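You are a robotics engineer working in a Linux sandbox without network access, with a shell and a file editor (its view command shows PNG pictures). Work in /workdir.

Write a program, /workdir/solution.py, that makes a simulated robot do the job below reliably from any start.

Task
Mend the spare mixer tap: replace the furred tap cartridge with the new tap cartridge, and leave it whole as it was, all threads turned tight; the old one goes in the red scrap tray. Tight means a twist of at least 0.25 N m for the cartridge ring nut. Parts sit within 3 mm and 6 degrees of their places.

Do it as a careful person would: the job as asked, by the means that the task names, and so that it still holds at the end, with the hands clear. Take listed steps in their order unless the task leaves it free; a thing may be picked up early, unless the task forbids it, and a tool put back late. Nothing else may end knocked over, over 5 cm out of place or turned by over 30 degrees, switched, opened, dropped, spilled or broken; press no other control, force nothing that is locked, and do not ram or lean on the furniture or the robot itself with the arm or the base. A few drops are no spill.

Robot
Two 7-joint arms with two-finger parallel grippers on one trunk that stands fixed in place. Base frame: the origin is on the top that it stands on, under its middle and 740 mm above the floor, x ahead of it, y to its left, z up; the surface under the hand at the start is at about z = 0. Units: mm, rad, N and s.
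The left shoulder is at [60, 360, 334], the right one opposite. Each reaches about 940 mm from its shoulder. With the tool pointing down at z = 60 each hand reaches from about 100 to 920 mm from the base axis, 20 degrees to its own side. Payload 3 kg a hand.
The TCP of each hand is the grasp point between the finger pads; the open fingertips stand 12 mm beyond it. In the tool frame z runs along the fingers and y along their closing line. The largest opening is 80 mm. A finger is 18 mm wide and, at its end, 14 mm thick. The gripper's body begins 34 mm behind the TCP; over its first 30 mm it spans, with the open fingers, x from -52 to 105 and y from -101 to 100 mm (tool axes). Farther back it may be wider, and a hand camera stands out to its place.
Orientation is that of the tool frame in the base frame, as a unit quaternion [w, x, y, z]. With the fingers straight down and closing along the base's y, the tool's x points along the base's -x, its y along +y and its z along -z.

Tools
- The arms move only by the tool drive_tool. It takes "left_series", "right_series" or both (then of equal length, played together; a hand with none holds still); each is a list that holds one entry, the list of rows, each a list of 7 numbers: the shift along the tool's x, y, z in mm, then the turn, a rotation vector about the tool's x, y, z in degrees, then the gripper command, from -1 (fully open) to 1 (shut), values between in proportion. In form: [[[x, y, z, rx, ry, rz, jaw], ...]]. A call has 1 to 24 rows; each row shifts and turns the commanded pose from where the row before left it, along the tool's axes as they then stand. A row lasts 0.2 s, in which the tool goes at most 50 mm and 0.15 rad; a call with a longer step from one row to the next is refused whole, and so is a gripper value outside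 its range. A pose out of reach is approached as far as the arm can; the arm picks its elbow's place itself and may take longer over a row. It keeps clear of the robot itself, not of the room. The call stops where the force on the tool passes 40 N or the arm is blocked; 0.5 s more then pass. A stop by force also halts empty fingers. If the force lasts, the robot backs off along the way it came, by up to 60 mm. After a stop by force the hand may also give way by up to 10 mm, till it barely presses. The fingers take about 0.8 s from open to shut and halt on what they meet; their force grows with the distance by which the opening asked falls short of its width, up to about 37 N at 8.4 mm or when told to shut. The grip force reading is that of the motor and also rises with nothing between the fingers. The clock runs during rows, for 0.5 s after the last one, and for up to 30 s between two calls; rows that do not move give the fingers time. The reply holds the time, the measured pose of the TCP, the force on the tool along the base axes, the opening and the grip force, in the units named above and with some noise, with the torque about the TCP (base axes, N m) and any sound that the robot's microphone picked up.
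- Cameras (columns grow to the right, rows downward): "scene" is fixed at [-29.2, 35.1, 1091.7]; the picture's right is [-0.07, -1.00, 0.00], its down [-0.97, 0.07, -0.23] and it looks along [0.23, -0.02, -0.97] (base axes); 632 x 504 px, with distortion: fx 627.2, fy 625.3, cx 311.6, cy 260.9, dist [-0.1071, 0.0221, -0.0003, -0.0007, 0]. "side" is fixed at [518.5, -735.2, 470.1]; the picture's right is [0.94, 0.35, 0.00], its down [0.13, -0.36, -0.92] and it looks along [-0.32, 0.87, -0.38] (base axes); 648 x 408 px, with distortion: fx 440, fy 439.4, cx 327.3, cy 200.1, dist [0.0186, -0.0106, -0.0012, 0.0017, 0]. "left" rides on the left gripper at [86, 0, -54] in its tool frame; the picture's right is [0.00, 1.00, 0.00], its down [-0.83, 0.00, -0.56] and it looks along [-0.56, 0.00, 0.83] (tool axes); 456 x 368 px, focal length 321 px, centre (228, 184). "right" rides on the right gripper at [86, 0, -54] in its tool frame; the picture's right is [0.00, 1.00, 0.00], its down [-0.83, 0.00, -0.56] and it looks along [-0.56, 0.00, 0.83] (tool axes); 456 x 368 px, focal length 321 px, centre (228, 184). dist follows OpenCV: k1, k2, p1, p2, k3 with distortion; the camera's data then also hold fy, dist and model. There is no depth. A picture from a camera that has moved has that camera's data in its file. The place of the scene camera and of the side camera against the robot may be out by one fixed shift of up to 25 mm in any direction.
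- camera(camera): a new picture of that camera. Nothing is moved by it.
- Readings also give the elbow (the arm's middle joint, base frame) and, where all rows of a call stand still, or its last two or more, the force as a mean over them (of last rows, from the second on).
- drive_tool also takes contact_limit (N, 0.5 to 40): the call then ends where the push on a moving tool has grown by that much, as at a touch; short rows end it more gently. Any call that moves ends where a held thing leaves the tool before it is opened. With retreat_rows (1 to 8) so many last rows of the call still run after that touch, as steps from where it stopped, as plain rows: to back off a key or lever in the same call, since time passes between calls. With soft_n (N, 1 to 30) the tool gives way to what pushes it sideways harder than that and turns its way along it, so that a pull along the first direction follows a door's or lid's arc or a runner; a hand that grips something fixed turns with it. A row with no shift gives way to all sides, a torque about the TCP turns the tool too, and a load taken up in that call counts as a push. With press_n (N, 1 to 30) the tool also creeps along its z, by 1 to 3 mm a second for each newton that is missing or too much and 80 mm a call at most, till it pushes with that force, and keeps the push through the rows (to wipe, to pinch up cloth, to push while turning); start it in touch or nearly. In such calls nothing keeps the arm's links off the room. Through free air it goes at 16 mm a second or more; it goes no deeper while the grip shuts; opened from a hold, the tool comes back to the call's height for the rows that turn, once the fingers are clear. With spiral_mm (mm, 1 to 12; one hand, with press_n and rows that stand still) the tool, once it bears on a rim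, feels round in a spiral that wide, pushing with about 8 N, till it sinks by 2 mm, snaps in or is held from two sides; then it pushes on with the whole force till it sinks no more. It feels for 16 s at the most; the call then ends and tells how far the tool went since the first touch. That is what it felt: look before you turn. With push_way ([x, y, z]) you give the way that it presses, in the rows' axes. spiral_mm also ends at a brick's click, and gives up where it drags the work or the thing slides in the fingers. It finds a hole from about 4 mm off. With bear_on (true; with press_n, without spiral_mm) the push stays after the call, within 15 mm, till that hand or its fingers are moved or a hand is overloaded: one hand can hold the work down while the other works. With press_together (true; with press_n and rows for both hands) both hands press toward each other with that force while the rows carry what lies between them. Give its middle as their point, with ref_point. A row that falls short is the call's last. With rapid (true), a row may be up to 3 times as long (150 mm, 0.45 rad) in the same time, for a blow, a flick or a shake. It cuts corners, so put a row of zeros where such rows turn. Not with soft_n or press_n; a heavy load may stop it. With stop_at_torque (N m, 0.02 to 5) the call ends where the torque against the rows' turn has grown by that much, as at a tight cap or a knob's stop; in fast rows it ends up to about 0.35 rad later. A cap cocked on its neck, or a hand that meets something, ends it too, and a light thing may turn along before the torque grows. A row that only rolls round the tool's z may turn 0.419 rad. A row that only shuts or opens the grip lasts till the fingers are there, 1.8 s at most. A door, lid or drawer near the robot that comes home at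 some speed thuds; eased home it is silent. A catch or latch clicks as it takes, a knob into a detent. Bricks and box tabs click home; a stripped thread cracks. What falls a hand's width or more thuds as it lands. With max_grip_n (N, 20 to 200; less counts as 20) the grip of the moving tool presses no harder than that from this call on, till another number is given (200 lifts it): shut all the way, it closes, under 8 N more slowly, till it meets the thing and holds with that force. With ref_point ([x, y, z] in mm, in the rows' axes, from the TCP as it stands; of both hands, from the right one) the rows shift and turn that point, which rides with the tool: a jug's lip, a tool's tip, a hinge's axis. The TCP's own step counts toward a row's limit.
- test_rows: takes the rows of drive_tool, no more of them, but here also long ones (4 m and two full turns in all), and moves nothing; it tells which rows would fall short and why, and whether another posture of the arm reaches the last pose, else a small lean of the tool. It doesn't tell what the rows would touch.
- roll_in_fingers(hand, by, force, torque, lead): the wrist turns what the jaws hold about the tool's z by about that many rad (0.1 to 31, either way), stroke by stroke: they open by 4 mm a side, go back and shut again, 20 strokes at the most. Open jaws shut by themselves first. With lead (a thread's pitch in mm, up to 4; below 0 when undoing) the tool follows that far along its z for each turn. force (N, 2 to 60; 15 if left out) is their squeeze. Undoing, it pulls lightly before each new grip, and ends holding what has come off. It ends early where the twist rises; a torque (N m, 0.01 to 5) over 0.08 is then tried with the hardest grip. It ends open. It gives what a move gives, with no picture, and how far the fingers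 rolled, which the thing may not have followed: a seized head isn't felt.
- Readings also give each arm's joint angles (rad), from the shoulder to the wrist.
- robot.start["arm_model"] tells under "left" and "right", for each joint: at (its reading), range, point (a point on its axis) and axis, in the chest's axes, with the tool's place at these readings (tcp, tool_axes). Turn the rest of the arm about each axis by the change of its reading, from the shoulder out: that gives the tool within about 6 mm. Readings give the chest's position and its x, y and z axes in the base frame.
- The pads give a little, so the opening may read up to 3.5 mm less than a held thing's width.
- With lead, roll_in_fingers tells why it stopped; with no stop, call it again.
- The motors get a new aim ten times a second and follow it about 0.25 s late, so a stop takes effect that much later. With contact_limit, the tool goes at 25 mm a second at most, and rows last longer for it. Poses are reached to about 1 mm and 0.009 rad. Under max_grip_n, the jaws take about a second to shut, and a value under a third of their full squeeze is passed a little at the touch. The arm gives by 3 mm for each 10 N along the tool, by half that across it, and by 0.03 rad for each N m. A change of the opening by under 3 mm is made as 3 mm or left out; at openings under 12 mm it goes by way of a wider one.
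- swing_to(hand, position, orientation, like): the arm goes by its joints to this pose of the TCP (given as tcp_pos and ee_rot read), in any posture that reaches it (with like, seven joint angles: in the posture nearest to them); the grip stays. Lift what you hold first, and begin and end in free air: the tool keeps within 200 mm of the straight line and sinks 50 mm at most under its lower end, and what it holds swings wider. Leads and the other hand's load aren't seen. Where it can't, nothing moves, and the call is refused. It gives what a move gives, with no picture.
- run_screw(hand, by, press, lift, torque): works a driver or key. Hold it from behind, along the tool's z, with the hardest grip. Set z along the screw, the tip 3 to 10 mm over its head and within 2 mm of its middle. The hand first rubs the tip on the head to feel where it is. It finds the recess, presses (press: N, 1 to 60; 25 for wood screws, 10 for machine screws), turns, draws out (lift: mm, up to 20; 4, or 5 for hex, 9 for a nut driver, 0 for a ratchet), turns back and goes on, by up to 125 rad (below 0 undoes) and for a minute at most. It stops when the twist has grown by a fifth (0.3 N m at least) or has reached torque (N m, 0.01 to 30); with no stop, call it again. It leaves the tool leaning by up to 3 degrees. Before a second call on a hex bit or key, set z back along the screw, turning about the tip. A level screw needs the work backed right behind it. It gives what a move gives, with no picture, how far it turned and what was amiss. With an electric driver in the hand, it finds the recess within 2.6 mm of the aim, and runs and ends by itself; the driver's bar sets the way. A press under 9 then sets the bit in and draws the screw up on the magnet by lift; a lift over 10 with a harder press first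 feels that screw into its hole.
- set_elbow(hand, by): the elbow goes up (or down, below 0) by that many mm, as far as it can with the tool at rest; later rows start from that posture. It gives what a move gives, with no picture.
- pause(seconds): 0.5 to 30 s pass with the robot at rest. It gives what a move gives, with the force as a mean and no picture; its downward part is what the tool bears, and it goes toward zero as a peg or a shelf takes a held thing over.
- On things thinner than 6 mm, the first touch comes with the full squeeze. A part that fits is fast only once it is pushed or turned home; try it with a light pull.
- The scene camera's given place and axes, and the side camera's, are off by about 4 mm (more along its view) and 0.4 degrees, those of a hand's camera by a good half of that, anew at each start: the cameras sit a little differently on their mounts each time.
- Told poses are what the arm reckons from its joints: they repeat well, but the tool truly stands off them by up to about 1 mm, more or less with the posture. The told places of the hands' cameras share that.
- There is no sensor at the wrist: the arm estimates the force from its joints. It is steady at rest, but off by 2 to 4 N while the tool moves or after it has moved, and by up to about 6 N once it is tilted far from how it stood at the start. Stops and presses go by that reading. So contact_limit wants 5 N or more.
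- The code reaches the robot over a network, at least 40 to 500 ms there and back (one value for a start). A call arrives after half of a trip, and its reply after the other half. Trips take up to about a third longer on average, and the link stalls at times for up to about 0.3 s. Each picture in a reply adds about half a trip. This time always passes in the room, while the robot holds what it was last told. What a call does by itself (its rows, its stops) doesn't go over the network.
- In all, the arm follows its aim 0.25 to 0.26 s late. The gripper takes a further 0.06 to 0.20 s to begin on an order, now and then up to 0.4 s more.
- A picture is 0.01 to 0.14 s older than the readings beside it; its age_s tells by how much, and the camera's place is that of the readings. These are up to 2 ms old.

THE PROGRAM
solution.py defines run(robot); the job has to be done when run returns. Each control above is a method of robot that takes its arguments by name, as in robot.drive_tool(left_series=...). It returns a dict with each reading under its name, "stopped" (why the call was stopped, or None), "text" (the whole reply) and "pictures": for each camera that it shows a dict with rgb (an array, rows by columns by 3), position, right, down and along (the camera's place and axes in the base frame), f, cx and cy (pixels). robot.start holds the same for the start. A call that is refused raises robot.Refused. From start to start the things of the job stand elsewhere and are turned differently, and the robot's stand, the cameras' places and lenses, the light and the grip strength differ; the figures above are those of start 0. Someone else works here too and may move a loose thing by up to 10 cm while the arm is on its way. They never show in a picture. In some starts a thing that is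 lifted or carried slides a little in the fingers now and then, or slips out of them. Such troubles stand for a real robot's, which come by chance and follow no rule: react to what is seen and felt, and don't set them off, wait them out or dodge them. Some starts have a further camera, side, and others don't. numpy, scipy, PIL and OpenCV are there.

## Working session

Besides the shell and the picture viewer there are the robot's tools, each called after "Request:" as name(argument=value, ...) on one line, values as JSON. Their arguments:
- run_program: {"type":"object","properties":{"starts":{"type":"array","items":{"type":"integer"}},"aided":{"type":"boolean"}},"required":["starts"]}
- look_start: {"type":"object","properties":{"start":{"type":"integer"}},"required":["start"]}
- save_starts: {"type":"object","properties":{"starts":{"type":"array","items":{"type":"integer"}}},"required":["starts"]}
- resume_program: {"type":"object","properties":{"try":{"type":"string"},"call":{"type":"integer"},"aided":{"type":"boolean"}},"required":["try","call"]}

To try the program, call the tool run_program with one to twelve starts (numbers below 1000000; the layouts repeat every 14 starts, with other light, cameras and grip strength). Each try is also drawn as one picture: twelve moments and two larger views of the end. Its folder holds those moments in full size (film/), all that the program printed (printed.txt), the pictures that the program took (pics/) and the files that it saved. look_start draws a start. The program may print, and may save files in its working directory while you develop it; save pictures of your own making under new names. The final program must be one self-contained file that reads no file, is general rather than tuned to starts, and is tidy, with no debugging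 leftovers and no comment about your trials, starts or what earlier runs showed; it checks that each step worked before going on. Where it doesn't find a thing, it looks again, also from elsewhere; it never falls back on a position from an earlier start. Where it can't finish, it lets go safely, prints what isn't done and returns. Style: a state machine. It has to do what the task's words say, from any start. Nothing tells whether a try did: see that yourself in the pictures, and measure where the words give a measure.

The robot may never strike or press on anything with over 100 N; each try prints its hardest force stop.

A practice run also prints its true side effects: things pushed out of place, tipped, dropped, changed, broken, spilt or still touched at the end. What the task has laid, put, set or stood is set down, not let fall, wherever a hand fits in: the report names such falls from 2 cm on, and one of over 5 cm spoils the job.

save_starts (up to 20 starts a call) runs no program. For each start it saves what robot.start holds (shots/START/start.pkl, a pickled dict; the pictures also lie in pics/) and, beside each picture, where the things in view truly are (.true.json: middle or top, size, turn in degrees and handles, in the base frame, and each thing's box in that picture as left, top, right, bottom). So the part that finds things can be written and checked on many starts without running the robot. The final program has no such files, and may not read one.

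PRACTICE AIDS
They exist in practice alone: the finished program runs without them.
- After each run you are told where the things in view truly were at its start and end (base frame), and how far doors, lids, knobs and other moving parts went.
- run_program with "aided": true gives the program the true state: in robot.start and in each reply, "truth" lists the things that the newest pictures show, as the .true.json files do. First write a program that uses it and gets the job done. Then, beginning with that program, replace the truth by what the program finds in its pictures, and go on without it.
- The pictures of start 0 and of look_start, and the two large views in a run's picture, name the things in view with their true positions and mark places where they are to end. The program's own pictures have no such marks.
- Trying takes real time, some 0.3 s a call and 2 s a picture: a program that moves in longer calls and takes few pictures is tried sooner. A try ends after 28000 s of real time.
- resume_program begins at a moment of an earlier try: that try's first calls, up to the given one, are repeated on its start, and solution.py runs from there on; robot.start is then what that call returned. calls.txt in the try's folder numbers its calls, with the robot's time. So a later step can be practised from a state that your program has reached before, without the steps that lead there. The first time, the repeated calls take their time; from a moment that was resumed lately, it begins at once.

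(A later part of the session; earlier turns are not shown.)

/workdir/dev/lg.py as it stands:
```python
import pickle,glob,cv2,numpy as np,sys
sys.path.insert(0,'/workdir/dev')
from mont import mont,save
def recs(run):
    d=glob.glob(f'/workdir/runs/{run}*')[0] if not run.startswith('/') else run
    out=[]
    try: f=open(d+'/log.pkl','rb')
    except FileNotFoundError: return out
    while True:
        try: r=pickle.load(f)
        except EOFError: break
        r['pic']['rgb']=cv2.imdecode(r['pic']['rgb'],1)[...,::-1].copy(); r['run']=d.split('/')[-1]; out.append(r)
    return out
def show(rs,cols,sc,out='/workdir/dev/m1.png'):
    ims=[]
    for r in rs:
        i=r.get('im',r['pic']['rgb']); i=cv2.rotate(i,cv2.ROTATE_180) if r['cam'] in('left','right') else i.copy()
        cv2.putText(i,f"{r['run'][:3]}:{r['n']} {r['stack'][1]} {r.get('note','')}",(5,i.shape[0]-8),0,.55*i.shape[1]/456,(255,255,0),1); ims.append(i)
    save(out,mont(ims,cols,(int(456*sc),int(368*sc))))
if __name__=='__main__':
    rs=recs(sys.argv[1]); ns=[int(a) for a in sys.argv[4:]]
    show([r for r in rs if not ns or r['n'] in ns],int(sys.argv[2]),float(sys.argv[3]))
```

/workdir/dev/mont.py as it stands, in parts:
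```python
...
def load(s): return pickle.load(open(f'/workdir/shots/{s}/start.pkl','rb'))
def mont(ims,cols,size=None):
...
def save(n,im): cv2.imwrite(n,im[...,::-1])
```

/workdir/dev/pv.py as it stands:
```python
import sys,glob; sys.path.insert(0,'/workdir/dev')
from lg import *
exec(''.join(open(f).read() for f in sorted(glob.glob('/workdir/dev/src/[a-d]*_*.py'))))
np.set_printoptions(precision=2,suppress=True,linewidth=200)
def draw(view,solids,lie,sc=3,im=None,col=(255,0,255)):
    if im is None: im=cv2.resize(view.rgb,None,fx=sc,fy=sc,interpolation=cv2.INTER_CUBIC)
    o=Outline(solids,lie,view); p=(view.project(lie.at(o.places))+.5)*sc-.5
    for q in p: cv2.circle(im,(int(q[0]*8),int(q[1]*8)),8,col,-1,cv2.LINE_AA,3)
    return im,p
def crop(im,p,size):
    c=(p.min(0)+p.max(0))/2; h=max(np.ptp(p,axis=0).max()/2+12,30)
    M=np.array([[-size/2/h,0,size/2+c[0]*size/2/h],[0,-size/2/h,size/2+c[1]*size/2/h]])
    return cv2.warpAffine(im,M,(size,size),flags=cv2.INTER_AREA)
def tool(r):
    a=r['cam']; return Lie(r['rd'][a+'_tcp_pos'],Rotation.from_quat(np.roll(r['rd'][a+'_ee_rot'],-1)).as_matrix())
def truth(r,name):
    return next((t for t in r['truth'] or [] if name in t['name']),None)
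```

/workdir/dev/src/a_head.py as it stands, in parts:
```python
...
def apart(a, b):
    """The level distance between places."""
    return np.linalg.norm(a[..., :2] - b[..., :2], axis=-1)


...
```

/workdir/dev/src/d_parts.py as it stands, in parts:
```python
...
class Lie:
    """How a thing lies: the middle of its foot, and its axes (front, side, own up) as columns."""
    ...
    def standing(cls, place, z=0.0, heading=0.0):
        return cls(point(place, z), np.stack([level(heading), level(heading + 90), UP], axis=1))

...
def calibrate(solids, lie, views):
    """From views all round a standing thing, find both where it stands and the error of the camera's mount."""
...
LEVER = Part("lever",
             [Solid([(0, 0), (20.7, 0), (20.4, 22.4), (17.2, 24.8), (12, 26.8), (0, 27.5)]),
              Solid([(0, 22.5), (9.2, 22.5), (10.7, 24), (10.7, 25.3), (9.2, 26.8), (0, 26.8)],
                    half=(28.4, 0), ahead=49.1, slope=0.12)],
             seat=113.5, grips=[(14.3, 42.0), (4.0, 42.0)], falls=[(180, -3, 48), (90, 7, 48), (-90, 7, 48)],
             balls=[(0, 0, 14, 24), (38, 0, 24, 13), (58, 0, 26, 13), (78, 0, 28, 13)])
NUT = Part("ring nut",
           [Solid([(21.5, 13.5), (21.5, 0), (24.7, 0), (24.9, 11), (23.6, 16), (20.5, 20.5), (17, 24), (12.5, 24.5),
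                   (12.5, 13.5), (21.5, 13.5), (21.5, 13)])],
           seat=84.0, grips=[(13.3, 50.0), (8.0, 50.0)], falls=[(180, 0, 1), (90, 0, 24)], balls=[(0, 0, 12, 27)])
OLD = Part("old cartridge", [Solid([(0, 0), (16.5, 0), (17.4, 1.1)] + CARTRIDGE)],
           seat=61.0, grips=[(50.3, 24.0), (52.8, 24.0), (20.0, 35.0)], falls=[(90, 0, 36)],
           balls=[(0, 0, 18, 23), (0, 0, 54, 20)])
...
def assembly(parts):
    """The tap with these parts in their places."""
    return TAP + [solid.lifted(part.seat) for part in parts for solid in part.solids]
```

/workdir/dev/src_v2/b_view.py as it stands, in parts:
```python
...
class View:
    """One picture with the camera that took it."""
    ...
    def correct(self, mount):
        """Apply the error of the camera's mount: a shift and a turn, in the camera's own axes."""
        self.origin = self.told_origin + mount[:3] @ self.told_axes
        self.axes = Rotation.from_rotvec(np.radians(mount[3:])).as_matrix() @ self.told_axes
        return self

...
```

Request:
run_program(starts=[30,31,32,36,37,38,39,40,41], aided=true)

```text
start 30: the program ran to its end; ended at 629 s after 375 calls; force stops 0; side effects: none; picture: runs/038_start30/film.png
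truly, at the start (base frame, mm): new tap cartridge middle [336.0, 303.0, 34.0], turned -82.0 degrees; cartridge ring nut middle [210.0, 290.0, 96.0], turned 180.0 degrees; mixer lever middle [210.0, 324.0, 129.0], turned 180.0 degrees; scrap dish top [205.0, -210.0, 4.0], turned -90.0 degrees; leaflet middle [547.0, 103.0, 133.0], turned -82.0 degrees; hobby tool box lid middle [634.0, 640.0, 167.0], turned to -0.0 degrees (shut 0.0, open 105.0); third socket switch middle [758.0, -255.0, 287.0], turned to -7.0 degrees (shut -7.0, open 7.0)
truly, at the end (base frame, mm): new tap cartridge middle [210.0, 290.0, 95.0], turned -170.0 degrees; cartridge ring nut middle [210.0, 290.0, 97.0], turned -56.0 degrees; mixer lever middle [210.0, 324.0, 129.0], turned -180.0 degrees; furred tap cartridge middle [200.0, -214.0, 38.0], turned 118.0 degrees; scrap dish top [205.0, -210.0, 4.0], turned -90.0 degrees; fourth socket switch middle [758.0, -285.0, 287.0], turned to 7.0 degrees (shut -7.0, open 7.0); third socket switch middle [758.0, -255.0, 287.0], turned to -7.0 degrees (shut -7.0, open 7.0)
truly, parts that move: hobby tool box lid turns from 0 (shut) to 105 (open) degrees: -0 at the start, -0 to -0 on the way, -0 at the end; third socket switch turns from -7 (shut) to 7 (open) degrees: -7 at the start, -7 to -7 on the way, -7 at the end; fourth socket switch turns from -7 (shut) to 7 (open) degrees: 7 at the start, 7 to 7 on the way, 7 at the end
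The tap has its new cartridge, and the old one is in the scrap tray.

start 31: the program ran to its end; ended at 649 s after 379 calls; force stops 0; side effects: none; picture: runs/038_start31/film.png
truly, at the start (base frame, mm): new tap cartridge middle [148.0, 132.0, 34.0], turned -26.0 degrees; cartridge ring nut middle [210.0, 290.0, 96.0], turned 180.0 degrees; mixer lever middle [210.0, 324.0, 129.0], turned 180.0 degrees; scrap dish top [205.0, -210.0, 4.0], turned -90.0 degrees; hobby tool box lid middle [634.0, 640.0, 167.0], turned to -0.0 degrees (shut 0.0, open 105.0); leaflet middle [515.0, 194.0, 133.0], turned -78.0 degrees; hobby tool box middle [635.0, 640.0, 62.0], turned -90.0 degrees
truly, at the end (base frame, mm): new tap cartridge middle [210.0, 289.0, 95.0], turned 20.0 degrees; cartridge ring nut middle [210.0, 290.0, 96.0], turned -143.0 degrees; mixer lever middle [209.0, 323.0, 129.0], turned -177.0 degrees; furred tap cartridge middle [196.0, -220.0, 38.0], turned 122.0 degrees; scrap dish top [205.0, -210.0, 4.0], turned -90.0 degrees; fourth socket switch middle [758.0, -285.0, 287.0], turned to 7.0 degrees (shut -7.0, open 7.0); third socket switch middle [758.0, -255.0, 287.0], turned to -7.0 degrees (shut -7.0, open 7.0)
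truly, parts that move: hobby tool box lid turns from 0 (shut) to 105 (open) degrees: -0 at the start, -0 to -0 on the way, -0 at the end; third socket switch turns from -7 (shut) to 7 (open) degrees: -7 at the start, -7 to -7 on the way, -7 at the end; fourth socket switch turns from -7 (shut) to 7 (open) degrees: 7 at the start, 7 to 7 on the way, 7 at the end
The tap has its new cartridge, and the old one is in the scrap tray.

start 32: the program ran to its end; ended at 1108 s after 635 calls; force stops 0; side effects: none; picture: runs/038_start32/film.png
truly, at the start (base frame, mm): new tap cartridge middle [216.0, 175.0, 34.0], turned -125.0 degrees; cartridge ring nut middle [210.0, 290.0, 96.0], turned 180.0 degrees; mixer lever middle [210.0, 324.0, 129.0], turned 180.0 degrees; scrap dish top [205.0, -210.0, 4.0], turned -90.0 degrees; leaflet middle [576.0, 159.0, 133.0], turned -79.0 degrees; third socket switch middle [758.0, -255.0, 287.0], turned to -7.0 degrees (shut -7.0, open 7.0); hobby tool box lid middle [634.0, 640.0, 167.0], turned to -0.0 degrees (shut 0.0, open 105.0); fourth socket switch middle [758.0, -285.0, 287.0], turned to 7.0 degrees (shut -7.0, open 7.0)
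truly, at the end (base frame, mm): new tap cartridge middle [211.0, 290.0, 95.0], turned -95.0 degrees; cartridge ring nut middle [210.0, 290.0, 96.0], turned -140.0 degrees; mixer lever middle [167.0, 311.0, 28.0], turned -111.0 degrees; furred tap cartridge middle [202.0, -221.0, 38.0], turned 114.0 degrees; scrap dish top [205.0, -210.0, 4.0], turned -90.0 degrees; fourth socket switch middle [758.0, -285.0, 287.0], turned to 7.0 degrees (shut -7.0, open 7.0); third socket switch middle [758.0, -255.0, 287.0], turned to -7.0 degrees (shut -7.0, open 7.0)
truly, parts that move: third socket switch turns from -7 (shut) to 7 (open) degrees: -7 at the start, -7 to -7 on the way, -7 at the end; hobby tool box lid turns from 0 (shut) to 105 (open) degrees: -0 at the start, -0 to -0 on the way, -0 at the end; fourth socket switch turns from -7 (shut) to 7 (open) degrees: 7 at the start, 7 to 7 on the way, 7 at the end
Looking for the lever.
Giving up: the lever is nowhere to be found.
Not done: the lever is not fitted

start 36: the program ran to its end; ended at 703 s after 418 calls; force stops 0; side effects: none; picture: runs/038_start36/film.png
truly, at the start (base frame, mm): new tap cartridge middle [138.0, 120.0, 34.0], turned 155.0 degrees; cartridge ring nut middle [260.0, 240.0, 96.0], turned 180.0 degrees; mixer lever middle [260.0, 274.0, 129.0], turned 180.0 degrees; scrap dish top [255.0, -260.0, 4.0], turned -90.0 degrees; hobby tool box lid middle [684.0, 590.0, 167.0], turned to -0.0 degrees (shut 0.0, open 105.0); leaflet middle [560.0, 53.0, 133.0], turned -83.0 degrees; hobby tool box middle [685.0, 590.0, 62.0], turned -90.0 degrees
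truly, at the end (base frame, mm): new tap cartridge middle [261.0, 240.0, 95.0], turned -150.0 degrees; cartridge ring nut middle [260.0, 240.0, 96.0], turned -56.0 degrees; mixer lever middle [261.0, 274.0, 129.0], turned 179.0 degrees; furred tap cartridge middle [249.0, -262.0, 38.0], turned 141.0 degrees; scrap dish top [255.0, -260.0, 4.0], turned -90.0 degrees; fourth socket switch middle [808.0, -335.0, 287.0], turned to 7.0 degrees (shut -7.0, open 7.0); third socket switch middle [808.0, -305.0, 287.0], turned to -7.0 degrees (shut -7.0, open 7.0)
truly, parts that move: hobby tool box lid turns from 0 (shut) to 105 (open) degrees: -0 at the start, -0 to -0 on the way, -0 at the end; third socket switch turns from -7 (shut) to 7 (open) degrees: -7 at the start, -7 to -7 on the way, -7 at the end; fourth socket switch turns from -7 (shut) to 7 (open) degrees: 7 at the start, 7 to 7 on the way, 7 at the end
park: the part has slipped
Looking for the lever.
fetch: the part has slipped
Looking for the new cartridge.
fetch: the part has slipped
Looking for the lever.
Looking for the lever.
The tap has its new cartridge, and the old one is in the scrap tray.

start 37: the program ran to its end; ended at 550 s after 300 calls; force stops 0; side effects: none; picture: runs/038_start37/film.png
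truly, at the start (base frame, mm): new tap cartridge middle [385.0, 228.0, 34.0], turned -133.0 degrees; cartridge ring nut middle [260.0, 140.0, 96.0], turned 180.0 degrees; mixer lever middle [260.0, 174.0, 129.0], turned 180.0 degrees; scrap dish top [185.0, -42.0, 4.0], turned -96.0 degrees; hobby tool box lid middle [684.0, 490.0, 167.0], turned to -0.0 degrees (shut 0.0, open 105.0); leaflet middle [619.0, 41.0, 133.0], turned -107.0 degrees; hobby tool box middle [685.0, 490.0, 62.0], turned -90.0 degrees
truly, at the end (base frame, mm): new tap cartridge middle [259.0, 140.0, 95.0], turned 123.0 degrees; cartridge ring nut middle [260.0, 140.0, 96.0], turned -58.0 degrees; mixer lever middle [260.0, 174.0, 129.0], turned 180.0 degrees; furred tap cartridge middle [189.0, -38.0, 38.0], turned 143.0 degrees; scrap dish top [185.0, -42.0, 4.0], turned -96.0 degrees; third socket switch middle [808.0, -405.0, 287.0], turned to -7.0 degrees (shut -7.0, open 7.0)
truly, parts that move: hobby tool box lid turns from 0 (shut) to 105 (open) degrees: -0 at the start, -0 to -0 on the way, -0 at the end; third socket switch turns from -7 (shut) to 7 (open) degrees: -7 at the start, -7 to -7 on the way, -7 at the end
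The tap has its new cartridge, and the old one is in the scrap tray.

start 38: the program ran to its end; ended at 552 s after 302 calls; force stops 0; side effects: none; picture: runs/038_start38/film.png
truly, at the start (base frame, mm): new tap cartridge middle [190.0, 71.0, 34.0], turned 102.0 degrees; cartridge ring nut middle [260.0, 240.0, 96.0], turned 180.0 degrees; mixer lever middle [260.0, 274.0, 129.0], turned 180.0 degrees; scrap dish top [255.0, -260.0, 4.0], turned -90.0 degrees; leaflet middle [551.0, 40.0, 133.0], turned -93.0 degrees; hobby tool box lid middle [684.0, 590.0, 167.0], turned to -0.0 degrees (shut 0.0, open 105.0); hobby tool box middle [685.0, 590.0, 62.0], turned -90.0 degrees
truly, at the end (base frame, mm): new tap cartridge middle [260.0, 240.0, 95.0], turned 102.0 degrees; cartridge ring nut middle [260.0, 240.0, 96.0], turned -60.0 degrees; mixer lever middle [261.0, 274.0, 129.0], turned 179.0 degrees; furred tap cartridge middle [244.0, -268.0, 38.0], turned 144.0 degrees; scrap dish top [255.0, -260.0, 4.0], turned -90.0 degrees; fourth socket switch middle [808.0, -335.0, 287.0], turned to 7.0 degrees (shut -7.0, open 7.0); third socket switch middle [808.0, -305.0, 287.0], turned to -7.0 degrees (shut -7.0, open 7.0)
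truly, parts that move: hobby tool box lid turns from 0 (shut) to 105 (open) degrees: -0 at the start, -0 to -0 on the way, -0 at the end; third socket switch turns from -7 (shut) to 7 (open) degrees: -7 at the start, -7 to -7 on the way, -7 at the end; fourth socket switch turns from -7 (shut) to 7 (open) degrees: 7 at the start, 7 to 7 on the way, 7 at the end
The tap has its new cartridge, and the old one is in the scrap tray.

start 39: the program ran to its end; ended at 544 s after 340 calls; force stops 1, the hardest at 40 N; side effects: none; picture: runs/038_start39/film.png
truly, at the start (base frame, mm): new tap cartridge middle [280.0, 215.0, 34.0], turned -126.0 degrees; cartridge ring nut middle [354.0, 339.0, 96.0], turned 135.0 degrees; mixer lever middle [377.0, 363.0, 129.0], turned 135.0 degrees; scrap dish top [158.0, 157.0, 4.0], turned -112.0 degrees; leaflet middle [417.0, 32.0, 133.0], turned -151.0 degrees
truly, at the end (base frame, mm): new tap cartridge middle [354.0, 340.0, 95.0], turned -82.0 degrees; cartridge ring nut middle [354.0, 339.0, 96.0], turned -37.0 degrees; mixer lever middle [377.0, 364.0, 129.0], turned 137.0 degrees; furred tap cartridge middle [160.0, 156.0, 38.0], turned 73.0 degrees; scrap dish top [158.0, 157.0, 4.0], turned -112.0 degrees; leaflet middle [417.0, 32.0, 133.0], turned -151.0 degrees
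truly, parts that move: hobby tool box lid turns from 0 (shut) to 105 (open) degrees: -0 at the start, -0 to -0 on the way, -0 at the end
Looking for the ring nut.
fetch: the part has slipped
Looking for the lever.
The tap has its new cartridge, and the old one is in the scrap tray.

start 40: the program ran to its end; ended at 649 s after 370 calls; force stops 0; side effects: none; picture: runs/038_start40/film.png
truly, at the start (base frame, mm): new tap cartridge middle [206.0, 60.0, 34.0], turned -70.0 degrees; cartridge ring nut middle [210.0, 290.0, 96.0], turned 180.0 degrees; mixer lever middle [210.0, 324.0, 129.0], turned 180.0 degrees; scrap dish top [205.0, -210.0, 4.0], turned -90.0 degrees; leaflet middle [552.0, 187.0, 133.0], turned -91.0 degrees; third socket switch middle [758.0, -255.0, 287.0], turned to -7.0 degrees (shut -7.0, open 7.0); hobby tool box lid middle [634.0, 640.0, 167.0], turned to -0.0 degrees (shut 0.0, open 105.0); fourth socket switch middle [758.0, -285.0, 287.0], turned to 7.0 degrees (shut -7.0, open 7.0)
truly, at the end (base frame, mm): new tap cartridge middle [209.0, 290.0, 95.0], turned -16.0 degrees; cartridge ring nut middle [210.0, 290.0, 96.0], turned -134.0 degrees; mixer lever middle [210.0, 324.0, 129.0], turned 180.0 degrees; furred tap cartridge middle [199.0, -213.0, 38.0], turned 110.0 degrees; scrap dish top [205.0, -210.0, 4.0], turned -90.0 degrees; fourth socket switch middle [758.0, -285.0, 287.0], turned to 7.0 degrees (shut -7.0, open 7.0); third socket switch middle [758.0, -255.0, 287.0], turned to -7.0 degrees (shut -7.0, open 7.0)
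truly, parts that move: third socket switch turns from -7 (shut) to 7 (open) degrees: -7 at the start, -7 to -7 on the way, -7 at the end; hobby tool box lid turns from 0 (shut) to 105 (open) degrees: -0 at the start, -0 to -0 on the way, -0 at the end; fourth socket switch turns from -7 (shut) to 7 (open) degrees: 7 at the start, 7 to 7 on the way, 7 at the end
Looking for the new cartridge.
The tap has its new cartridge, and the old one is in the scrap tray.

start 41: the program ran to its end; ended at 571 s after 345 calls; force stops 0; side effects: none; picture: runs/038_start41/film.png
truly, at the start (base frame, mm): new tap cartridge middle [131.0, 57.0, 34.0], turned -92.0 degrees; cartridge ring nut middle [210.0, 240.0, 96.0], turned 180.0 degrees; mixer lever middle [210.0, 274.0, 129.0], turned 180.0 degrees; scrap dish top [205.0, -260.0, 4.0], turned -90.0 degrees; leaflet middle [552.0, 52.0, 133.0], turned -94.0 degrees; hobby tool box lid middle [634.0, 590.0, 167.0], turned to -0.0 degrees (shut 0.0, open 105.0); hobby tool box middle [635.0, 590.0, 62.0], turned -90.0 degrees
truly, at the end (base frame, mm): new tap cartridge middle [210.0, 240.0, 95.0], turned -14.0 degrees; cartridge ring nut middle [210.0, 240.0, 96.0], turned 159.0 degrees; mixer lever middle [210.0, 274.0, 129.0], turned 180.0 degrees; furred tap cartridge middle [198.0, -264.0, 38.0], turned 112.0 degrees; scrap dish top [205.0, -260.0, 4.0], turned -90.0 degrees
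truly, parts that move: hobby tool box lid turns from 0 (shut) to 105 (open) degrees: -0 at the start, -0 to -0 on the way, -0 at the end; fourth socket switch turns from -7 (shut) to 7 (open) degrees: 7 at the start, 7 to 7 on the way, 7 at the end; third socket switch turns from -7 (shut) to 7 (open) degrees: -7 at the start, -7 to -7 on the way, -7 at the end
Looking for the new cartridge.
The tap has its new cartridge, and the old one is in the scrap tray.
```

```bash
cd /workdir; cat > dev/c.sh <<'E'
#!/bin/bash
grep -v -E '^  [0-9]+ (drive|pic|set_e|swing|test)' /workdir/runs/$1*/dbg.txt | cut -c1-${2:-150}
E
chmod +x dev/c.sh; sed -n '/MOUNT lever/,$p' runs/038_start32/dbg.txt | head -62 | cut -c1-170; dev/c.sh 038_start32 | sed -n '/SEARCH lever/,$p'
```

```text
348 t546 MOUNT lever right
  350 drive r t550 [210.1 290.7 165.4] 101.4 0.1 F[-0.4 -0.3 -2.2] Mz0.04 o41.2 g33 q3 -0.0  
  351 pic right ['mount', 'g'] new ta [211, 290, 95] -95 0 | cartri [210, 290, 97] -140 0 | mixer  [210, 321, 167] -180 0
    351 see_held  [ 0.4  0.1 17.1] up 0.1 share 0.06
    351 see_tap  [0.  0.1 0.4] share 0.50
  352 drive r t551 [210.  291.4 150.7] 101.4 0.1 F[ 0.6  0.5 -1.8] Mz0.19 o41.2 g33 q3 -0.1  
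  353 drive r t552 [211.6 290.3 151.2] 101.9 0.1 F[ 0.4  0.4 -1.7] Mz0.16 o41.2 g33 q3 -0.1  
  354 drive r t553 [209.7 290.1 150.8] 102.0 0.1 F[ 0.9  0.5 -1.9] Mz0.06 o41.2 g33 q3 -0.1  
  355 drive r t556 [209.8 292.2 131.4] 102.0 0.3 F[2.8 5.5 2. ] Mz0.29 o41.2 g33 q3 0.0  
  356 drive r t557 [209.7 292.5 128.8] 101.9 0.4 F[1.1 5.6 4.4] Mz0.2 o41.2 g33 q3 0.1  
  357 drive r t559 [209.7 292.7 128.7] 101.9 0.4 F[-0.   1.4 12.6] Mz0.19 o41.2 g33 q3 0.1  
  358 drive r t560 [209.7 293.4 128.5] 101.9 0.4 F[-0.3 -0.8 18.1] Mz0.19 o41.2 g33 q3 0.1  
  359 drive r t562 [209.8 293.5 128.5] 101.9 0.4 F[-0.1  0.  17.8] Mz0.19 o41.2 g33 q3 0.1  
  360 drive r t564 [209.8 293.5 128.5] 101.9 0.4 F[-0.   0.1 17.8] Mz0.19 o41.2 g33 q3 0.1  
  361 drive r t565 [209.8 293.6 128.5] 101.9 0.4 F[ 0.   0.2 17.8] Mz0.19 o41.2 g32 q3 0.1  
  362 drive r t567 [209.8 293.6 128.5] 101.9 0.4 F[ 0.   0.2 17.8] Mz0.2 o41.2 g33 q3 0.1  
  363 drive r t568 [209.8 293.6 128.5] 101.9 0.4 F[ 0.   0.3 17.8] Mz0.19 o41.2 g33 q3 0.1  
  364 drive r t570 [209.8 293.6 128.4] 101.9 0.4 F[ 0.   0.3 17.8] Mz0.18 o41.2 g33 q3 0.1  
  365 drive r t572 [209.8 293.6 128.4] 101.9 0.4 F[ 0.   0.3 17.8] Mz0.19 o41.2 g33 q3 0.1  
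  366 drive r t574 [209.8 291.  154.6] 101.9 0.1 F[ 1.3 -0.4 -2.6] Mz0.0 o41.2 g33 q3 0.1  
  367 drive r t576 [209.5 290.5 155.1] 101.9 0.1 F[ 1.1 -0.1 -1.6] Mz0.03 o67.7 g0 q3 0.1  
  368 drive r t577 [209.7 290.2 190.2] 101.9 0.1 F[ 0.5 -0.1 -1.2] Mz0.14 o67.7 g0 q3 0.1  
  369 drive r t578 [209.6 290.1 219.8] 102.0 0.1 F[ 0.4  0.  -0.4] Mz0.04 o67.7 g0 q3 0.1  
  370 drive r t579 [209.9 291.  192.8] 101.4 0.1 F[ 1.6  1.2 -0.7] Mz0.25 o67.7 g0 q3 0.1  
  371 drive r t581 [209.9 291.  192.7] 101.4 0.1 F[ 1.6  1.2 -0.7] Mz0.25 o0.0 g26 q3 0.1  
  372 drive r t582 [209.9 291.  192.7] 101.4 0.1 F[ 1.6  1.1 -0.6] Mz0.25 o0.0 g25 q3 0.1  
  373 drive r t585 [209.7 290.6 153.6] 101.4 0.1 F[-0.5  0.1 -0.2] Mz0.23 o0.0 g26 q3 0.1  
  374 drive r t587 [210.  290.5 150.1] 101.4 0.1 F[-0.6  0.8 -0.8] Mz0.09 o0.0 g25 q3 0.1  
  375 drive r t588 [210.1 290.6 146.1] 101.4 0.1 F[-0.6  1.  -0.5] Mz0.23 o0.0 g25 q3 0.1  
  376 drive r t589 [210.1 290.7 146.2] 101.4 0.1 F[-0.6  1.1 -0.5] Mz0.23 o0.0 g25 q3 0.1  
  377 drive r t590 [210.  290.  192.7] 101.4 -0.1 F[ 1.2 -0.3 -0.7] Mz-0.02 o0.0 g26 q3 0.1  
  378 drive r t592 [210.  290.2 192.8] 101.4 -0.2 F[ 1.1 -0.3 -0.6] Mz-0.01 o68.0 g0 q3 0.1  
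  379 drive r t594 [210.  290.2 193.8] 101.4 -0.2 F[ 1.  -0.2 -0.5] Mz-0.09 o0.0 g23 q3 0.1  
  380 drive r t594 [210.  290.2 193.7] 101.4 -0.2 F[ 0.9 -0.1 -0.4] Mz-0.08 o0.0 g24 q3 0.1  
  381 drive r t598 [210.4 290.7 153.2] 101.4 -0.2 F[ 0.5 -0.4  1. ] Mz0.33 o0.0 g23 q3 0.1  
  382 drive r t599 [210.3 290.9 150. ] 101.4 -0.2 F[ 0.8 -0.3  1.4] Mz0.28 o0.0 g23 q3 0.1  
  383 drive r t601 [210.1 290.8 146.2] 101.4 -0.2 F[0.8 0.4 1.6] Mz0.23 o0.0 g23 q3 0.1  
  384 drive r t602 [210.1 290.8 146.3] 101.4 -0.2 F[0.8 0.4 1.7] Mz0.24 o0.0 g24 q3 0.1  
  385 drive r t603 [210.2 290.1 193.7] 101.4 -0.1 F[ 1.5  0.9 -1.1] Mz0.01 o0.0 g23 q3 0.1  
  386 drive r t605 [210.4 290.2 193.6] 101.4 -0.1 F[ 1.4  0.9 -1. ] Mz0.01 o67.7 g0 q3 0.1  
  387 pic right ['check_seat', 'g'] new ta [211, 290, 95] -95 0 | cartri [210, 290, 96] -140 0 | mixer  [167, 311, 28] -111 93
    387 see_tap  [ 0.3 -0.   0.5] share 0.32
    387 check_seat True  share -0.00
387 t605 SEARCH lever right
  388 drive r t606 [210.4 290.2 193.5] 101.4 -0.1 F[ 1.4  0.8 -1. ] Mz0.01 o79.9 g0 q3 0.1  
  390 drive r t608 [209.8 212.3 263. ] 89.8 0.2 F[ 0.4  0.7 -1.2] Mz0.12 o79.9 g0 q3 0.1  
  391 pic right ['look_at', 'search'] new ta [211, 290, 95] -95 0 | cartri [210, 290, 96] -140 0 | mixer  [167, 311, 28] -111 93
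    391 guesses  [([174.0, 222.0, 27.0], 90, 0.23), ([248.0, 222.0, 27.0], 90, 0.18)] share -0.05
  392 drive r t613 [209.8 212.2 263.1] 89.8 0.2 F[ 0.3  0.6 -0.8] Mz0.06 o79.9 g0 q3 0.1  
  394 drive r t616 [164.5 188.6 106.5] 59.8 0.1 F[-0.6 -0.5  0.1] Mz0.07 o79.9 g0 q3 0.0  
  395 drive r t617 [164.5 188.5 105.6] 59.8 0.1 F[-0.4 -0.5  0.3] Mz0.15 o79.9 g0 q3 0.0  
  396 pic right ['look_at', 'confirm'] new ta [211, 290, 95] -95 0 | cartri [210, 290, 96] -140 0 | mixer  [167, 311, 28] -111 93
    396 confirm   share 0.14
  397 drive r t619 [164.5 188.5 105.7] 59.8 0.1 F[-0.3 -0.5  0.4] Mz0.15 o79.9 g0 q3 0.0  
  399 drive r t623 [283.5 186.2 104.7] 150.0 14.7 F[ 1.5 -1.  -0.7] Mz0.17 o79.9 g0 q3 0.5  
  400 drive r t624 [284.6 186.4 105. ] 150.0 15.3 F[ 1.8 -0.7 -1.4] Mz0.14 o79.9 g0 q3 0.5  
  401 pic right ['look_at', 'confirm'] new ta [211, 290, 95] -95 0 | cartri [210, 290, 96] -140 0 | mixer  [167, 311, 28] -111 93
    401 confirm   share 0.12
  403 drive r t630 [ 481.1 -360.4  430.2] -0.3 -0.2 F[-0.3 -1.   0. ] Mz0.06 o79.9 g0 q3 0.3  
  404 swing r t632 [ 479.6 -360.   430. ] 0.0 0.1 F[ 0.3 -1.3  0. ] Mz0.1 o79.9 g0 q3 0.0  
  405 pic scene ['places_to_search', 'search'] new ta [211, 290, 95] -95 0 | cartri [210, 290, 96] -140 0 | mixer  [167, 311, 28] -111 93 | furred [202, -221, 38] 114 0
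  406 drive r t633 [ 479.6 -360.   430.3] 0.0 0.1 F[ 0.3 -1.3 -0. ] Mz0.11 o79.9 g0 q3 0.0  
387 t605 SEARCH lever right
    391 guesses  [([174.0, 222.0, 27.0], 90, 0.23), ([248.0, 222.0, 27.0], 90, 0.18)] share -0.05
    396 confirm   share 0.14
    401 confirm   share 0.12
    409 guesses  [([184.0, 359.0, 21.0], 90, 0.29)] share 0.02
    409 confirm   share 0.02
    413 guesses  [] share -0.01
    418 guesses  [([-8.0, 93.0, 27.0], 177, 0.22)] share 0.20
    425 confirm   share -0.03
    433 guesses  [([208.0, 293.0, 117.0], 4, 0.18)] share 0.18
    441 confirm   share 0.02
    446 guesses  [([191.0, -175.0, 25.0], 90, 0.29), ([185.0, -251.0, 25.0], 90, 0.24), ([232.0, -250.0, 25.0], 90, 0.18)] share -0.01
    450 confirm   share 0.07
    455 confirm   share 0.07
    461 confirm   share 0.15
    467 guesses  [([180.0, 226.0, 27.0], 90, 0.3), ([208.0, 291.0, 118.0], 8, 0.2)] share 0.10
    471 confirm   share -0.02
    477 confirm   share 0.08
    482 guesses  [] share 0.00
    489 guesses  [] share -0.06
    495 guesses  [] share -0.03
    502 guesses  [([192.0, 257.0, 27.0], 90, 0.21), ([-32.0, 290.0, 21.0], 90, 0.19)] share 0.07
    517 confirm   share 0.12
    517 confirm   share 0.12
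    521 guesses  [] share 0.14
    532 guesses  [] share -0.08
    536 guesses  [([252.0, 354.0, 27.0], 90, 0.47), ([439.0, 624.0, 21.0], 90, 0.21)] share 0.37
    555 confirm   share 0.09
    559 confirm   share -0.02
    573 guesses  [([229.0, -173.0, 25.0], 90, 0.27)] share -0.03
    577 confirm   share 0.14
    581 guesses  [([-36.0, 84.0, 0.0], 0, 0.19)] share 0.20
    588 confirm   share 0.20
    600 guesses  [] share -0.08
    610 guesses  [([159.0, 781.0, 21.0], 90, 0.21)] share 0.14
    614 confirm   share 0.01
    618 guesses  [] share 0.01
    622 guesses  [([528.0, 475.0, 27.0], 177, 0.17)] share 0.04
    626 confirm   share 0.15
626 t1059 GIVE_UP lever left
```

```bash
cd /workdir; grep -n -m1 -B10 -A8 'stops so far' runs/038_start39/dbg.txt | cut -c1-190; echo; sed -n '/FETCH lever/,$p' runs/038_start31/dbg.txt | tail -42 | cut -c1-170
```

```text
38-  47 drive l t55 [353.9 340.1 128. ] 45.0 -0.3 F[-3.  -1.5 -0.3] Mz-0.03 o42.1 g34 q3 0.6  
39-  48 drive l t58 [354.9 339.  158.2] 45.0 -0.1 F[-0.5  1.6 -2.4] Mz0.03 o42.1 g35 q3 0.6  ['heard: pop']
40-  49 pic left ['lift', 'fetch'] new ta [280, 215, 34] -126 0 | cartri [354, 339, 96] 135 0 | mixer  [379, 362, 160] 135 0 | furred [354, 339, 95] 135 0
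41-    49 see_held  [ 0.  -1.3 14.2] up -0.3 share -0.01
42-49 t58 PARK lever left
43-  51 drive l t67 [331.8 543.  157.1] 40.2 -0.5 F[ 0.4 -1.2 -1.6] Mz0.1 o42.1 g34 q3 0.3  
44-  52 drive l t69 [332.5 543.   54.6] 39.6 -0.4 F[-1.4 -0.7 -1.3] Mz0.07 o42.1 g34 q3 0.2  
45-  53 drive l t70 [331.5 543.5  54.1] 40.2 0.0 F[-0.5  0.  -2.6] Mz0.1 o42.1 g34 q3 0.2  
46-  54 pic left ['set_down', 'park'] new ta [280, 215, 34] -126 0 | cartri [354, 339, 96] 135 0 | mixer  [357, 565, 56] 130 0
47-    54 see_held  [ 0.  -1.2 14.6] up -0.3 share 0.33
48:  55 drive l t74 [330.6 543.5  14.5] 40.1 0.0 F[ 0.6 -0.7 -3.5] Mz0.13 o42.1 g34 q3 -0.1 stopped in row 12 (left hand): the force on the tool passed  ['stops so far: 1, the hardest at 40 
49-  56 drive l t75 [330.7 543.6  14.1] 40.2 0.0 F[ 0.5 -0.5 -3.2] Mz0.09 o42.1 g33 q3 -0.1  ['stops so far: 1, the hardest at 40 N']
50-  57 drive l t76 [330.7 543.6  14. ] 40.2 0.0 F[ 0.5 -0.4 -2.2] Mz0.07 o68.1 g0 q3 -0.1  ['stops so far: 1, the hardest at 40 N']
51-  58 drive l t77 [330.2 543.6  48.8] 40.2 -0.0 F[-0.4 -0.6 -3.6] Mz0.03 o68.1 g0 q3 0.1  ['stops so far: 1, the hardest at 40 N']
52-  59 drive l t79 [330.5 543.6 103.2] 40.2 0.1 F[ 0.1 -0.1 -2. ] Mz0.02 o68.1 g0 q3 0.3  ['stops so far: 1, the hardest at 40 N']
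53-  60 drive l t80 [330.6 543.7 105.1] 40.2 0.1 F[-0.8  1.2 -2.2] Mz0.09 o68.1 g0 q3 0.3  ['stops so far: 1, the hardest at 40 N']
54-60 t80 UNSCREW ring nut left
55-  61 drive l t81 [330.6 543.7 105.1] 40.2 0.1 F[-0.7  1.2 -2.2] Mz0.1 o74.1 g0 q3 0.3  ['stops so far: 1, the hardest at 40 N']
56-  63 drive l t86 [353.4 339.  161.7] -109.4 -0.4 F[ 0.3  2.3 -4.2] Mz0.11 o74.1 g0 q3 0.5  ['stops so far: 1, the hardest at 40 N']

  343 drive r t588 [210.9 289.8 165.9] 101.8 -0.5 F[-0.5  0.5 -0.2] Mz0.17 o41.1 g34 q3 -0.2  
  344 pic right ['mount', 'g'] new ta [210, 289, 95] 20 0 | cartri [210, 290, 97] -143 0 | mixer  [211, 322, 168] -180 0
    344 see_held  [-0.5  0.5 15.3] up -0.1 share 0.01
    344 see_tap  [ 0.1 -0.1  0.1] share 0.48
  345 drive r t590 [211.3 289.3 149.4] 101.8 -0.4 F[-0.7  0.6 -0.7] Mz0.01 o41.1 g34 q3 -0.1  
  346 drive r t592 [210.  289.9 148.9] 101.8 -0.1 F[ 0.7  0.8 -0.1] Mz0.1 o41.1 g34 q3 -0.1  
  347 drive r t593 [210.8 289.5 149.6] 101.7 -0.1 F[ 0.3  0.9 -0.3] Mz0.06 o41.1 g34 q3 -0.1  
  348 drive r t595 [210.  291.2 128.7] 101.8 0.1 F[-2.5  3.7  0.9] Mz0.12 o41.1 g34 q3 0.0  
  349 drive r t597 [210.1 291.4 128.4] 101.8 0.1 F[-2.3  1.4  8. ] Mz0.11 o41.1 g34 q3 0.0  
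  350 drive r t599 [210.  291.5 128.3] 101.8 0.2 F[-3.5 -3.4 16. ] Mz0.09 o41.1 g34 q3 0.0  
  351 drive r t600 [210.  291.6 128.2] 101.8 0.2 F[-4.1 -5.5 19.9] Mz0.11 o41.1 g34 q3 0.0  
  352 drive r t602 [210.  291.6 128.2] 101.7 0.2 F[-4.  -5.4 19.9] Mz0.1 o41.1 g34 q3 0.0  
  353 drive r t604 [210.1 291.6 128.1] 101.7 0.2 F[-4.1 -5.3 19.8] Mz0.1 o41.1 g34 q3 0.0  
  354 drive r t606 [210.1 291.6 128.1] 101.7 0.2 F[-4.1 -5.3 19.8] Mz0.13 o41.1 g34 q3 0.0  
  355 drive r t607 [210.1 291.7 128.1] 101.7 0.2 F[-4.1 -5.2 19.8] Mz0.08 o41.1 g34 q3 0.0  
  356 drive r t609 [210.1 291.7 128.1] 101.8 0.3 F[-4.1 -5.2 19.7] Mz0.1 o41.1 g34 q3 0.0  
  357 drive r t611 [210.1 291.7 128.1] 101.8 0.3 F[-4.  -5.1 19.7] Mz0.1 o41.1 g34 q3 0.0  
  358 drive r t612 [210.1 291.7 128.1] 101.8 0.1 F[-4.3 -6.  20. ] Mz0.09 o41.1 g33 q3 0.0  
  359 drive r t616 [210.9 290.3 156.6] 101.7 -0.2 F[ 0.5  0.9 -1.6] Mz-0.06 o41.1 g34 q3 0.0  
  360 drive r t617 [211.  290.4 156.7] 101.7 -0.2 F[ 0.4  0.9 -0.8] Mz-0.04 o67.1 g0 q3 0.0  
  361 drive r t619 [210.5 289.6 191.5] 101.7 -0.2 F[0.2 0.6 0.3] Mz-0.15 o67.1 g0 q3 0.0  
  362 drive r t620 [210.7 290.2 222. ] 101.7 -0.2 F[0.3 0.1 0.4] Mz-0.11 o67.1 g0 q3 0.0  
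  363 drive r t621 [210.5 289.9 192. ] 101.7 -0.2 F[0.6 0.4 0.5] Mz-0.01 o67.1 g0 q3 0.0  
  364 drive r t623 [210.5 290.  192. ] 102.2 -0.2 F[1.  0.3 0.5] Mz0.13 o0.0 g26 q3 0.0  
  365 drive r t624 [210.4 290.  193. ] 102.2 -0.2 F[0.9 0.4 0.3] Mz0.04 o0.0 g25 q3 0.0  
  366 drive r t628 [210.1 290.9 159.5] 102.2 -0.2 F[-0.4 -0.5  0.7] Mz0.07 o0.0 g25 q3 0.0 stopped in row 12 (right hand): the force on the tool change 
  367 drive r t629 [210.1 291.1 156. ] 102.2 -0.2 F[-0.6  0.7  1.1] Mz0.07 o0.0 g26 q3 0.0  
  368 drive r t631 [210.2 291.2 153.8] 102.2 -0.2 F[-0.3 -0.6  4.8] Mz0.07 o0.0 g26 q3 0.0  
  369 drive r t633 [210.2 291.2 153.7] 102.2 -0.2 F[-1.4 -4.9 12.5] Mz0.06 o0.0 g27 q3 0.0  
  370 drive r t634 [210.3 291.3 153.6] 102.2 -0.2 F[-2.2 -8.5 19.9] Mz0.04 o0.0 g26 q3 0.0  
  371 drive r t636 [209.9 291.2 152.6] 102.2 0.1 F[ -2.7 -11.6  25.9] Mz0.05 o0.0 g26 q3 0.0  ['heard: snap']
  372 drive r t638 [210.  291.1 152.3] 102.2 -0.2 F[ 0.1 -0.2  3.3] Mz0.06 o0.0 g26 q3 0.0  ['heard: pop']
  373 drive r t639 [209.4 289.8 192.8] 101.9 0.1 F[0.2 0.1 0. ] Mz-0.02 o0.0 g26 q3 0.0  ['heard: snap']
  374 drive r t641 [209.6 289.9 193. ] 101.9 0.1 F[-0.1  0.  -0.1] Mz-0.04 o67.5 g0 q3 0.0  
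  375 pic right ['check_seat', 'g'] new ta [210, 289, 95] 20 0 | cartri [210, 290, 96] -143 0 | mixer  [209, 323, 129] -177 0
    375 see_tap  [ 0.3 -0.4 -0. ] share 0.47
    375 check_seat True  share 0.40
375 t641 INSPECT  right
  377 drive r t646 [ 480.3 -360.7  429. ] -0.0 0.1 F[-0.2  0.3 -0.2] Mz-0.01 o67.5 g0 q3 -0.4  
  378 swing r t648 [ 479.7 -359.7  429.6] 0.2 0.2 F[-0.5  0.8  0.6] Mz0.1 o67.5 g0 q3 -0.0  
  379 pic scene ['inspect', 'g'] new ta [210, 289, 95] 20 0 | cartri [210, 290, 96] -143 0 | mixer  [209, 323, 129] -177 0 | furred [196, -220, 38] 122 0
    379 shows_in_tray True  share 0.40
```

```bash
cd /workdir/dev; grep -h window ../runs/038_start3[0-2]/dbg.txt ../runs/038_start41/dbg.txt; cat > mk_mounts.py <<'E'
from pv import *
import pickle,os
M=pickle.load(open('mounts3.pkl','rb')); whole=assembly([LEVER,NUT,OLD])
for d in sorted(glob.glob('/workdir/runs/*')):
    run=d.split('/')[-1]
    if run in M or run<'033' or not os.path.exists(d+'/log.pkl'): continue
    R=[r for r in recs(run) if r['stack'][1]=='measure_tap' and r['cam']!='scene']
    if len(R)<4: continue
    t=truth(R[-1],'ring nut'); l=truth(R[-1],'lever')
    tap,m=calibrate(whole,Lie.standing(t['centre'],0,l['yaw']-90),[View(r['pic']) for r in R]); M[run]=m
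pickle.dump(M,open('mounts3.pkl','wb')); print(len(M))
E
python3 mk_mounts.py; cat > t20.py <<'E'
from pv import *
import pickle
M=pickle.load(open('mounts3.pkl','rb')); ims=[]
for run in ('033_start28','038_start37','038_start39'):
  seen={}
  for r in recs(run):
    t=truth(r,'ring nut')
    if r['cam']=='scene' or not t: continue
    T=tool(r); o=r['rd'][r['cam']+'_opening']; c=np.array(t['centre'])
    if apart(c,T.foot)>8: continue
    kind='held' if abs(o-50)<3 else 'table' if c[2]<20 else 'tap' if r['stack'][0]=='check_seat' else None
    if kind is None or seen.get(kind,0)>=(2 if kind=='held' else 1): continue
    seen[kind]=seen.get(kind,0)+1
    v=View(r['pic']).correct(M[run]); lie=Lie.standing(T.foot,T.foot[2]-13.3) if kind=='held' else Lie.standing(c,c[2]-12.4)
    im,p=draw(v,NUT.solids,lie,5,col=(255,0,0)); ims.append(crop(im,p,400))
save('m1.png',mont(ims[:12],4,(400,400)))
E
python3 t20.py
```

```text
    window (225, 140, 80) [102. 192.]
    window (175, 140, 80) [102. 207.]
    window (97.3, 120, 66.0) [117. 197.]
    window (225, 140, 80) [101.8 191.8]
    window (175, 140, 80) [101.8 206.8]
    window (97.3, 120, 66.0) [117. 197.]
    window (225, 140, 80) [107.1 187.1]
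    window (175, 140, 80) [107.1 202.1]
    window (97.3, 120, 66.0) [117. 197.]
    window (225, 140, 80) [ 51.2 191.2]
    window (175, 140, 80) [ 51.2 191.2]
    window (97.3, 120, 66.0) [ 86. 196.]
31
```

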